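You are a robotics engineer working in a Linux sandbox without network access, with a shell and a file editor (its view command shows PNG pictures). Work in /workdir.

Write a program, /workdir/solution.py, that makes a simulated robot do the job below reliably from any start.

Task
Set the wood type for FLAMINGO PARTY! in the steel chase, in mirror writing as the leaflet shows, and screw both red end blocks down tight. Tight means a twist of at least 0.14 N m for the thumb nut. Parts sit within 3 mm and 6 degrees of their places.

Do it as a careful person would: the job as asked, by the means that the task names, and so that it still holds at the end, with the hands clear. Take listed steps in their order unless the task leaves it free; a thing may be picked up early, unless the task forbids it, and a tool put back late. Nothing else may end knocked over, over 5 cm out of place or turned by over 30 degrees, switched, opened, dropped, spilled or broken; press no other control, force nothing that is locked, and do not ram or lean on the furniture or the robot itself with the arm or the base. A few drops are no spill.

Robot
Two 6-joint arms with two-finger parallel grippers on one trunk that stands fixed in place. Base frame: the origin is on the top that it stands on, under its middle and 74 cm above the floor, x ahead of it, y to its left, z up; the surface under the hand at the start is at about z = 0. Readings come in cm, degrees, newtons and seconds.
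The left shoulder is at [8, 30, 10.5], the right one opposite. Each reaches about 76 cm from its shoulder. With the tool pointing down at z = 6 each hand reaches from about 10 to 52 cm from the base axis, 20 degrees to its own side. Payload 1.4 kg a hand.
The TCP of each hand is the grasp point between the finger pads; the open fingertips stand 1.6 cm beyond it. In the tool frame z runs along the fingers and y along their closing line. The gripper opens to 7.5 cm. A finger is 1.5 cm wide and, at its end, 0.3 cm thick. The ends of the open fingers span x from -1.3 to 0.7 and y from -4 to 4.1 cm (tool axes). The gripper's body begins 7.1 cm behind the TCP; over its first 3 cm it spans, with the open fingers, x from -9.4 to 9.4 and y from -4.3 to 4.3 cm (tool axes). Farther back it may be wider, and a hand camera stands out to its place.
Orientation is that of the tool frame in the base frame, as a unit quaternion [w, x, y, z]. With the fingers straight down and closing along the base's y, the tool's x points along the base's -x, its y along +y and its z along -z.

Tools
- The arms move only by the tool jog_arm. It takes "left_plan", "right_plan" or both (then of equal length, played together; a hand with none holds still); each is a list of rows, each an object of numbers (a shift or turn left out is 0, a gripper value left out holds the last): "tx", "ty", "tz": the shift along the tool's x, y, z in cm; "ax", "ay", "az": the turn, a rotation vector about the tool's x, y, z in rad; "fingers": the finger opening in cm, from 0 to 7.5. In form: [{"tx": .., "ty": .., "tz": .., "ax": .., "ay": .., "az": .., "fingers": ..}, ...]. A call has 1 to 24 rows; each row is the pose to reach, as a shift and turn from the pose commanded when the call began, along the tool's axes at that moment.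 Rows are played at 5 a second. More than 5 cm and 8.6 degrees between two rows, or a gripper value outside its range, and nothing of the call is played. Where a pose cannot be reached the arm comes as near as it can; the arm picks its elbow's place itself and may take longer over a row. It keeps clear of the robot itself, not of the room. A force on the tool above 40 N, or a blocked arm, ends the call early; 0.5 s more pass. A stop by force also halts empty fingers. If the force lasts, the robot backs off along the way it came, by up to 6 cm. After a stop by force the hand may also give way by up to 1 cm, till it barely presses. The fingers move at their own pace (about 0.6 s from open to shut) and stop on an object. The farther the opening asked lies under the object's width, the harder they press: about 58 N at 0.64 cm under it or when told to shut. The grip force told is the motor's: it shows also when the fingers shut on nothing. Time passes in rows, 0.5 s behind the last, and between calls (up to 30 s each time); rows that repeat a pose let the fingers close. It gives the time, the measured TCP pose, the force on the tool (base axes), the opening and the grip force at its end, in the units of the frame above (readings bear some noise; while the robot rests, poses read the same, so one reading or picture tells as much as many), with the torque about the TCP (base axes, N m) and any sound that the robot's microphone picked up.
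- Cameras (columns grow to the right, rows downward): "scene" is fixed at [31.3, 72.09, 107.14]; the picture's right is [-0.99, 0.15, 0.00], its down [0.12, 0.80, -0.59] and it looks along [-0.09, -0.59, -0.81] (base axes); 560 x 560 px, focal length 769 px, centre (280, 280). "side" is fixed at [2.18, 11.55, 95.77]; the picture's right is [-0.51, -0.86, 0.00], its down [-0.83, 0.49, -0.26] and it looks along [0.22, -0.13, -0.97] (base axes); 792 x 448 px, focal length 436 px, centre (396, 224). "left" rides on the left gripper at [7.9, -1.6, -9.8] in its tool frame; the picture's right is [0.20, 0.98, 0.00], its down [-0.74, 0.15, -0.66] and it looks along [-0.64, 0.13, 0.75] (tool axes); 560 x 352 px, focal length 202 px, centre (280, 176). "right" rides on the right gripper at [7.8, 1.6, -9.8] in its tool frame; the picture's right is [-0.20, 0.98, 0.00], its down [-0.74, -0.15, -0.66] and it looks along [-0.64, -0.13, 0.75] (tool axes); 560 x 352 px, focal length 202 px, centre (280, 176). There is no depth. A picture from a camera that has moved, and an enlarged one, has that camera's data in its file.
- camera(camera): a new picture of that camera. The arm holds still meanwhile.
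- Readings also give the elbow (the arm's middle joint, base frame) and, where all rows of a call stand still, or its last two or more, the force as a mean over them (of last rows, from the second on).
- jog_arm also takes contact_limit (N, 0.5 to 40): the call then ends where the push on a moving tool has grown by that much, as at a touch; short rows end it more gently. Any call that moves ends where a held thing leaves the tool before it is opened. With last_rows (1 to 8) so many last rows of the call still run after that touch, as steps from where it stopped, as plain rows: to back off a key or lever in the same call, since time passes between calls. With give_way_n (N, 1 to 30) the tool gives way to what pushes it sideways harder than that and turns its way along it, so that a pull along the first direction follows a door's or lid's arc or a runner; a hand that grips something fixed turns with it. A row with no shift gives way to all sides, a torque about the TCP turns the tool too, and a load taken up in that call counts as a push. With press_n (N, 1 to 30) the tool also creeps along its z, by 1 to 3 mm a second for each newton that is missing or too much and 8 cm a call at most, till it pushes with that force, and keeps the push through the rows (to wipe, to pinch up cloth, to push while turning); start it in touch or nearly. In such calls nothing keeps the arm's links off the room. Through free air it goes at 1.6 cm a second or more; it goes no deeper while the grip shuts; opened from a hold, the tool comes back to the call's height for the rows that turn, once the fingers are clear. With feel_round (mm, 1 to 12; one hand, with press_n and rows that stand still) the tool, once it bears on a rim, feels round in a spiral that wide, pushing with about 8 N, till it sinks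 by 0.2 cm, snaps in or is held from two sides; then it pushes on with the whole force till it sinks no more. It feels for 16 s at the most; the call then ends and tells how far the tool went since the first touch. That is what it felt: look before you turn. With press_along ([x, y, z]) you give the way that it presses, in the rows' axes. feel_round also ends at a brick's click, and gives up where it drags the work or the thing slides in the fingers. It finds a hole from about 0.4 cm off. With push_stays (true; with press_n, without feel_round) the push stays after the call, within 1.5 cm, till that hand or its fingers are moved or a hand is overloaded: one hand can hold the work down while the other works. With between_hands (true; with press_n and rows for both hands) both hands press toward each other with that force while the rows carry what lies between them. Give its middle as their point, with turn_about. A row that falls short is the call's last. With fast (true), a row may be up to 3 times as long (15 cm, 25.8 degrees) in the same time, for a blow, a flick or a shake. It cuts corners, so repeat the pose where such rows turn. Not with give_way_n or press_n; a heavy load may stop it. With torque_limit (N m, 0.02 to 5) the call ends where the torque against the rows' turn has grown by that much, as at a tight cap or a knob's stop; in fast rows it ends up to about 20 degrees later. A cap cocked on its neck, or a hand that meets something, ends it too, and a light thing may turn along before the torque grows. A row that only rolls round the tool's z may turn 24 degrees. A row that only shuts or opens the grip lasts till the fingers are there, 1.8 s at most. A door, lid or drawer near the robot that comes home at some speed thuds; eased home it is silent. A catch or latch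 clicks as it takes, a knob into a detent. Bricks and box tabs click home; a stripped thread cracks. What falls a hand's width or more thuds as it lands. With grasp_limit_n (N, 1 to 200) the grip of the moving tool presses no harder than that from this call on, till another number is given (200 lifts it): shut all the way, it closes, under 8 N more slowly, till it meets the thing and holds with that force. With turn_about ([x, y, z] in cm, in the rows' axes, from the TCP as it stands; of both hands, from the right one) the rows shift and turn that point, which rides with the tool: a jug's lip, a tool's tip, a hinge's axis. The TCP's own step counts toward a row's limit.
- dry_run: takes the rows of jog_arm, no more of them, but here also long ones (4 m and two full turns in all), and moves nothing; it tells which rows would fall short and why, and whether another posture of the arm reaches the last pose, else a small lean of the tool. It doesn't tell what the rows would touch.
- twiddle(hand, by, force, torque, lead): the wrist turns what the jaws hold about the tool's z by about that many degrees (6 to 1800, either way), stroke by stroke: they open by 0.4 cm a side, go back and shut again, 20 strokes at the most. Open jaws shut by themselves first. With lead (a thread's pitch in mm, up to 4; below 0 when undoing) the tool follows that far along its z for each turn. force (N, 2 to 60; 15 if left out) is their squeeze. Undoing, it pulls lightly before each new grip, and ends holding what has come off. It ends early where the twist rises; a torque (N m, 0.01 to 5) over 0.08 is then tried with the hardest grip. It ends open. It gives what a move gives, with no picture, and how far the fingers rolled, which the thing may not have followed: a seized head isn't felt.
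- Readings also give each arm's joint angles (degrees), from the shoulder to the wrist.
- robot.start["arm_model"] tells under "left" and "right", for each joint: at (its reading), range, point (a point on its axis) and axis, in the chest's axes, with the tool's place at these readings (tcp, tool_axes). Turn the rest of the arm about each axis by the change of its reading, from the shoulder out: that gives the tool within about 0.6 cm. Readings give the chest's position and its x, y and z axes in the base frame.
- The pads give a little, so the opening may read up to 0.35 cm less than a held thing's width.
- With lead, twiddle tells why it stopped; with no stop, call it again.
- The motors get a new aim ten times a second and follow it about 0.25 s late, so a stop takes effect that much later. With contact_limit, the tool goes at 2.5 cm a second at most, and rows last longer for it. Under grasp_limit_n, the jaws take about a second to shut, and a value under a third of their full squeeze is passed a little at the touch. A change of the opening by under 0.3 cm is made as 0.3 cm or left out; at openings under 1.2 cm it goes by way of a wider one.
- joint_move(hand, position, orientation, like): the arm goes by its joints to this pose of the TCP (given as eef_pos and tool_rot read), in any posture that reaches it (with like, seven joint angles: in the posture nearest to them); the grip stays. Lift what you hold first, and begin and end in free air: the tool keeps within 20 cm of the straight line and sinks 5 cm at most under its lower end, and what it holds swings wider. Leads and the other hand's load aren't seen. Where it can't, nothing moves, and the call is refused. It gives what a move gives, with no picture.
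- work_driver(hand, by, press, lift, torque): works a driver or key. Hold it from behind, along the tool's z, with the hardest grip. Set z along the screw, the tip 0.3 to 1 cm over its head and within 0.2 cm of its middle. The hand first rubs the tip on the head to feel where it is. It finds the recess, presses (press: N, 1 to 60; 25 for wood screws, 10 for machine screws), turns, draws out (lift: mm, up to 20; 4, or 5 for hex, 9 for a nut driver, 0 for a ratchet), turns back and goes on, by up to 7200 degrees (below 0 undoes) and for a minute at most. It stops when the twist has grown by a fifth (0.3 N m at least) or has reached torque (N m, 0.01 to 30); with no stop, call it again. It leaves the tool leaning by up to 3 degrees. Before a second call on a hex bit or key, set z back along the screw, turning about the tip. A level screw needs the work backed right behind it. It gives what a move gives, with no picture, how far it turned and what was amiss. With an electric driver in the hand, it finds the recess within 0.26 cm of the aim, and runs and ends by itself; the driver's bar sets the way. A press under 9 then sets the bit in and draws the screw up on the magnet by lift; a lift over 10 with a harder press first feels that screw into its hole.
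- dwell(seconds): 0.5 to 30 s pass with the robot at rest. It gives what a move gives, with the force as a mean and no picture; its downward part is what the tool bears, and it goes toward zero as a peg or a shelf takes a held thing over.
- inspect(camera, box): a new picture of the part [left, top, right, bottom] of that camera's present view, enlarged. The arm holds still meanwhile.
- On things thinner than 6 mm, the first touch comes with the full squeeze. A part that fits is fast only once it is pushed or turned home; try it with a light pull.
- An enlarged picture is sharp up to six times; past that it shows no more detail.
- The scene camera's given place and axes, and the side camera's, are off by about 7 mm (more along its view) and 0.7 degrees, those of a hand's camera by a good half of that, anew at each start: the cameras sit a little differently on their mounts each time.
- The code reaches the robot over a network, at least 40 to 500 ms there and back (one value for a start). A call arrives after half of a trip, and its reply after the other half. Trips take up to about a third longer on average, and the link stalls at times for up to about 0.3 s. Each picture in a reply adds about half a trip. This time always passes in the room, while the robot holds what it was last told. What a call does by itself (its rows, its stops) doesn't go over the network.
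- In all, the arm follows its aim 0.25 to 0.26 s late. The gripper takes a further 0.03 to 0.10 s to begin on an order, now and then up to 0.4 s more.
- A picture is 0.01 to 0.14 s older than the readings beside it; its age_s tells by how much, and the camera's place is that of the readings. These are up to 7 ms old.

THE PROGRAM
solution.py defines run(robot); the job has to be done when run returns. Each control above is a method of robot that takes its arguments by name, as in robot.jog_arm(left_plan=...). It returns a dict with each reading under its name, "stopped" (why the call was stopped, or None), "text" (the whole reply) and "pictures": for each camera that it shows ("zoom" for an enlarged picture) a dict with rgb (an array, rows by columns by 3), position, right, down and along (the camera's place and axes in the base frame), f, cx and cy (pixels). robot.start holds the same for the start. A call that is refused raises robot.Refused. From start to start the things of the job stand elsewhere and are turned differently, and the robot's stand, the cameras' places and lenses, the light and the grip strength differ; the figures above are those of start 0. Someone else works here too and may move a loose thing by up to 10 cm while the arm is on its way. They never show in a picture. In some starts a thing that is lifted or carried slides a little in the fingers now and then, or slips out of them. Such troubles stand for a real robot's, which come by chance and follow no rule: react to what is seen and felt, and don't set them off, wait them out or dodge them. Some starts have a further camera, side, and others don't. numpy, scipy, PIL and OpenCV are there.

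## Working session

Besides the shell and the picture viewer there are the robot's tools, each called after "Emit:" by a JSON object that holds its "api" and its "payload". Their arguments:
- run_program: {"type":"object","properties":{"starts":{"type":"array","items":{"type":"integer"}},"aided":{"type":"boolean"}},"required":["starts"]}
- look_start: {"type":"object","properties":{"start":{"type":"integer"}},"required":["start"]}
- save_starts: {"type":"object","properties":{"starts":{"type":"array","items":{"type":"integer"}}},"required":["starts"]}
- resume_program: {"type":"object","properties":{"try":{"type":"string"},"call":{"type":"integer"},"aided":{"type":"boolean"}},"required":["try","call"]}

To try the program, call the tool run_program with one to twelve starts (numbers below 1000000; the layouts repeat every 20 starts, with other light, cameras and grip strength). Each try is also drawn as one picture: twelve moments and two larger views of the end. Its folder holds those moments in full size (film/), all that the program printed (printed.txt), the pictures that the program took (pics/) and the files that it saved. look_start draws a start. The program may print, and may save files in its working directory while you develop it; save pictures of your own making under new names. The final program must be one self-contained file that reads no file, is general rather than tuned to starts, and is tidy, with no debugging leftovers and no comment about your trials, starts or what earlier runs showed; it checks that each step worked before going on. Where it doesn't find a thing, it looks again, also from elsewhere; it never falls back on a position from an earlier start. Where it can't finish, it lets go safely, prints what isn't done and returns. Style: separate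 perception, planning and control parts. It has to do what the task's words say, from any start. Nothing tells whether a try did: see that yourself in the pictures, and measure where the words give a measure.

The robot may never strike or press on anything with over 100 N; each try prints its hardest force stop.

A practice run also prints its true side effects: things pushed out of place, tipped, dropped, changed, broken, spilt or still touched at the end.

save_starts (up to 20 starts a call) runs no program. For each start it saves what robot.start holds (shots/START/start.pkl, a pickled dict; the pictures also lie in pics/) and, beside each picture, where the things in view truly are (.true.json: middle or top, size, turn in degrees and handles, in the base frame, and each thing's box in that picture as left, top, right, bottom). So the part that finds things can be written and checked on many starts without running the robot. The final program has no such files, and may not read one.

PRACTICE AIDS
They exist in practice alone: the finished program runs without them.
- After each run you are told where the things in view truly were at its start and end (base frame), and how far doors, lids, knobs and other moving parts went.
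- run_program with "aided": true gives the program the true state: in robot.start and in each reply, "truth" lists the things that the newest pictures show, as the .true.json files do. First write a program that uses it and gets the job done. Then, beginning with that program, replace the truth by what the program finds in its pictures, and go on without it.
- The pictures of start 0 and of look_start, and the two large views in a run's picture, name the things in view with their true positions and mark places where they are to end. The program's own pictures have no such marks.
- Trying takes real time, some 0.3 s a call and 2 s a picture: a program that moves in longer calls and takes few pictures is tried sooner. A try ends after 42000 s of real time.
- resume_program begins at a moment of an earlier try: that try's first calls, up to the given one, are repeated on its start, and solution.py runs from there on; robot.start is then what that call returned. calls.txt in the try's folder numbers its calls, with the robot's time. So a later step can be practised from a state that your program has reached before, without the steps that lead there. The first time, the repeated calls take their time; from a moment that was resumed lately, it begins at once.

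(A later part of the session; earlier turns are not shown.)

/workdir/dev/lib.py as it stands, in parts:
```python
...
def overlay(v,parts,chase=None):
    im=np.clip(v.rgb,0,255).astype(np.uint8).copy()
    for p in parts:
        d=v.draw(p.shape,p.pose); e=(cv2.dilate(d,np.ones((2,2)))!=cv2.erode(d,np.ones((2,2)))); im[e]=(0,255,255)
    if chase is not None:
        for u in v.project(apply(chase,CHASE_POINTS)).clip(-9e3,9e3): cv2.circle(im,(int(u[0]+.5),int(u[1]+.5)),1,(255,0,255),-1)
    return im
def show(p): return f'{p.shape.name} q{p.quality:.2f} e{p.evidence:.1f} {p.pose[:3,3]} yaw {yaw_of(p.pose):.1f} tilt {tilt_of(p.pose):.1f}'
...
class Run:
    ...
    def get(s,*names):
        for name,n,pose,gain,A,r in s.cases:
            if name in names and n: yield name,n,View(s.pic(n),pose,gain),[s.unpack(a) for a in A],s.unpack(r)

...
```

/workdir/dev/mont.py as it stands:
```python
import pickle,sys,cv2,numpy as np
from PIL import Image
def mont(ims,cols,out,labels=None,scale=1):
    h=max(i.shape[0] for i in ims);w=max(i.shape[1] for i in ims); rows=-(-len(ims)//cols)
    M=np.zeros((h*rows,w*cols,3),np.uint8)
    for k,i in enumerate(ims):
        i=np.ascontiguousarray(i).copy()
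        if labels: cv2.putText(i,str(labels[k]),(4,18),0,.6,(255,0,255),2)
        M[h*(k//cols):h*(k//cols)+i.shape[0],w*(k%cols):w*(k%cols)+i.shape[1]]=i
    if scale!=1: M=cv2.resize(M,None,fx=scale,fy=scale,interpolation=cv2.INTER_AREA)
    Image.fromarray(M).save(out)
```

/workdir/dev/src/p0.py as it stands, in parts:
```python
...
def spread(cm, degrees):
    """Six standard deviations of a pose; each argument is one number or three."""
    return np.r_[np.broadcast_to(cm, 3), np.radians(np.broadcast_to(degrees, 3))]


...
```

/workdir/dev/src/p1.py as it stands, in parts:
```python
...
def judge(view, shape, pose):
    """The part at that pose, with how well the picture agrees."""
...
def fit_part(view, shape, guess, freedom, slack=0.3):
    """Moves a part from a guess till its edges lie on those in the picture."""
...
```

View /tmp/m.png

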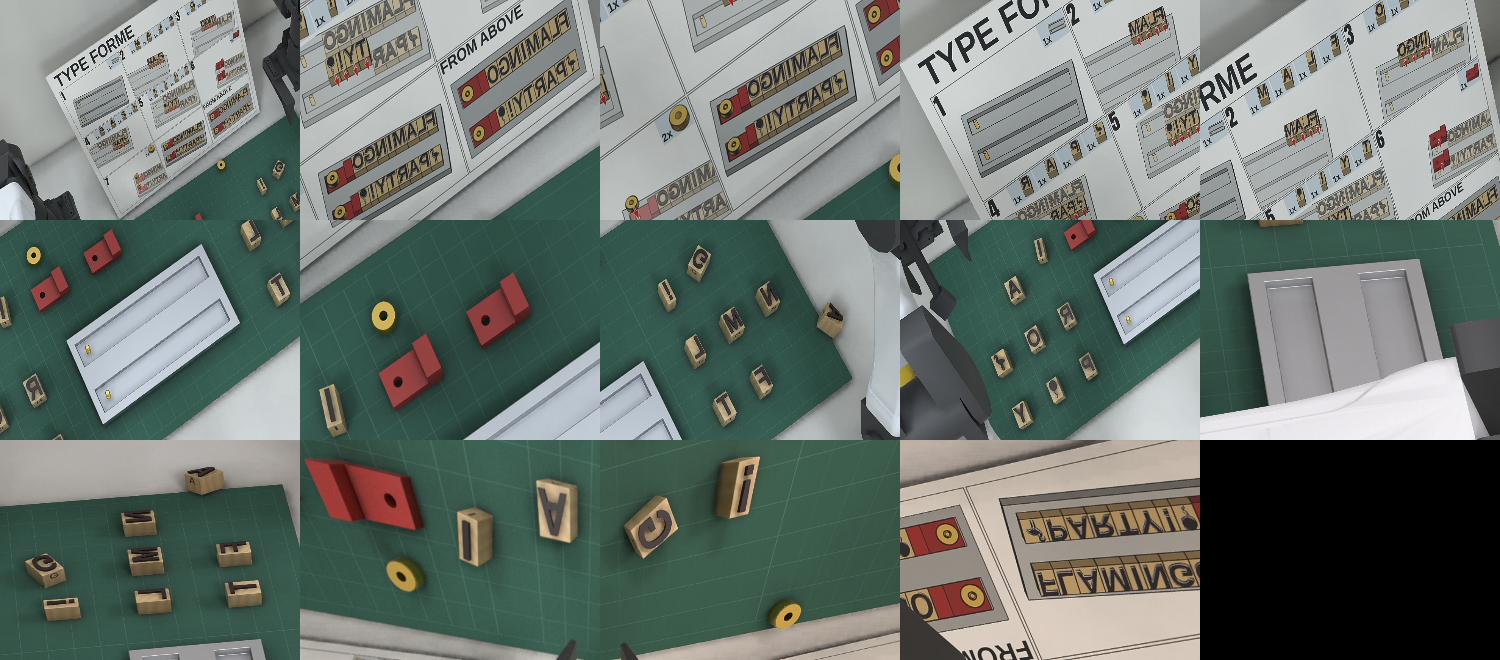

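View /tmp/n.png

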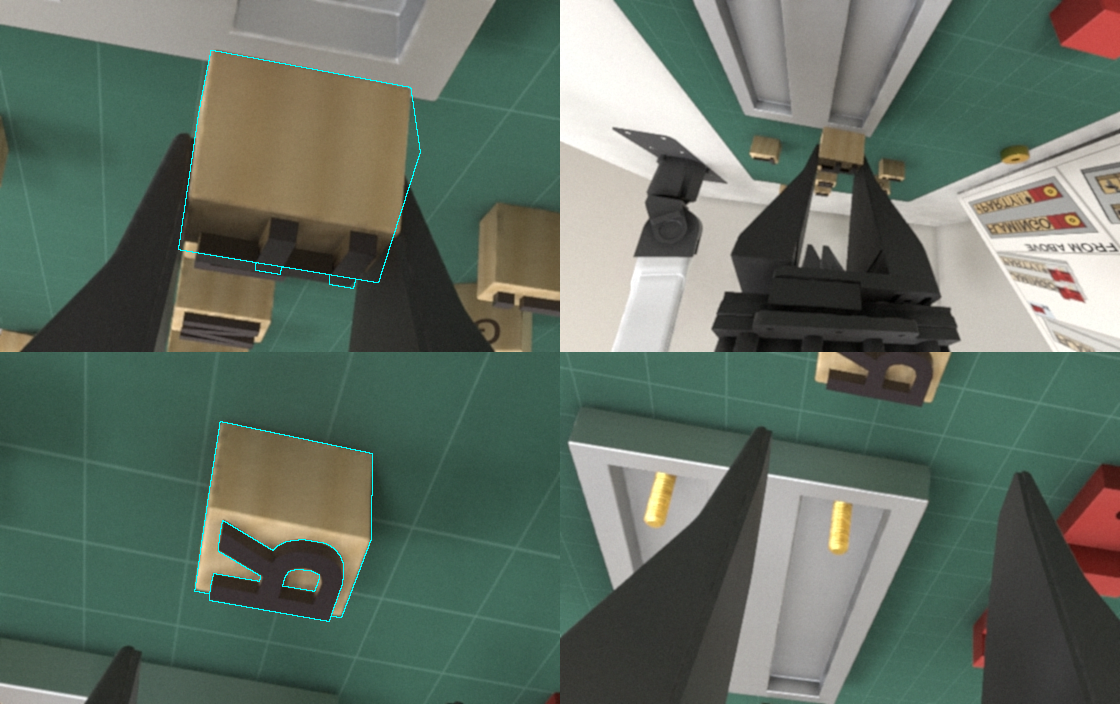

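```bash
cd /workdir/dev; head -12 ../runs/006_start0/calls.txt | cut -c1-150; tail -2 ../runs/006_start0/calls.txt | cut -c1-150; grep -n "dry_run\|choose" ../runs/006_start0/trace.txt | cut -c1-330; cat > t20.py <<'E'
from lib import *
ims=[]
for rn in ('006_start0','006_start5'):
  R=Run(rn)
  for name,n,v,A,r in R.get('fit_held'):
    tool,shape,hold=A
    closing = np.abs(hold[1, :3]) > 0.7
    freedom = spread(np.where(closing, 0.1, 0.3), np.where(closing, 10, 1.5))
    p=fit_part(v, shape, tool @ hold, freedom)
    print(show(p),'|',show(r),'|',show(judge(v,shape,tool@hold)))
    c=v.colours
    ims+= [overlay(v,[p]),np.uint8(np.dstack([c['wood'],c['green'],c['ink']])*255)]
mont(ims[:8],4,'/tmp/m.png',scale=.7)
E
python t20.py
```

```text
1 2.3 s jog_arm
2 2.5 s dry_run
3 4.7 s jog_arm
4 4.8 s camera
5 5.2 s inspect
6 6.3 s inspect
7 8.3 s inspect
8 9.3 s inspect
9 12.2 s inspect
10 13.3 s inspect
11 14.3 s inspect
12 14.8 s dry_run
89 102.4 s camera
90 104.5 s inspect
4:#2 t2   ! dry_run None {'every row is in reach': ''}
24:#12 t5   ! dry_run None {'every row is in reach': ''}
37:#21 t17   ! dry_run None {'every row is in reach': ''}
50:#30 t32   ! dry_run None {'every row is in reach': ''}
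62:#38 t34   ! dry_run None {'every row is in reach': ''}
71:#43 t42   ! dry_run None {'every row is in reach': ''}
84:#51 t51   ! dry_run None {'every row is in reach': ''}
85:#51 t51 choose_grasp  F [2.70 -8.62 0.50 y0.0 t0.0] -> (G(left c1.3 d1 o4.0 [-2.50 17.14 2.81 y-88.8 t19.9]) <F q0.92 [-2.49 16.43 0.00 y1.1 t0.1]>)
101:#61 t56   ! dry_run None {'every row is in reach': ''}
115:#71 t73   ! dry_run None {'every row is in reach': ''}
116:#71 t73 choose_grasp  F [2.70 -8.62 0.50 y0.0 t0.0] -> (G(left c1.3 d1 o4.0 [-9.51 -21.43 2.80 y-90.0 t20.0]) <F q0.92 [-9.51 -22.13 0.00 y0.0 t0.1]>)
F q0.70 e6.3 [-2.48 -7.47  3.46] yaw -1.0 tilt 2.3 | F q0.85 e0.0 [-2.49 -6.36  4.11] yaw 1.5 tilt 59.0 | F q0.54 e5.8 [-2.52 -8.21  3.21] yaw -0.3 tilt 0.5
F q0.82 e5.5 [-2.36 -8.44  3.14] yaw 0.3 tilt 1.6 | F q0.88 e0.0 [-2.37 -8.42  3.11] yaw 0.7 tilt 1.9 | F q0.67 e4.5 [-2.45 -8.47  3.21] yaw -0.1 tilt 0.4
L q0.81 e5.5 [-2.27 -6.94  3.38] yaw 0.1 tilt 0.6 | L q0.88 e0.0 [-2.27 -6.95  3.38] yaw 0.1 tilt 1.1 | L q0.66 e4.5 [-2.35 -7.02  3.44] yaw -0.3 tilt 0.2
A q0.81 e6.4 [-2.46 -4.81  3.59] yaw 0.2 tilt 0.5 | A q0.83 e0.0 [-2.48 -4.64  3.59] yaw 0.5 tilt 11.5 | A q0.54 e5.5 [-2.48 -4.83  3.44] yaw -0.3 tilt 0.5
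M q0.71 e5.6 [-2.38 -3.05  3.33] yaw -0.1 tilt 0.4 | M q0.77 e0.0 [-2.34 -2.98  3.11] yaw 0.0 tilt 6.0 | M q0.65 e5.2 [-2.46 -2.99  3.3 ] yaw -0.1 tilt 0.3
```

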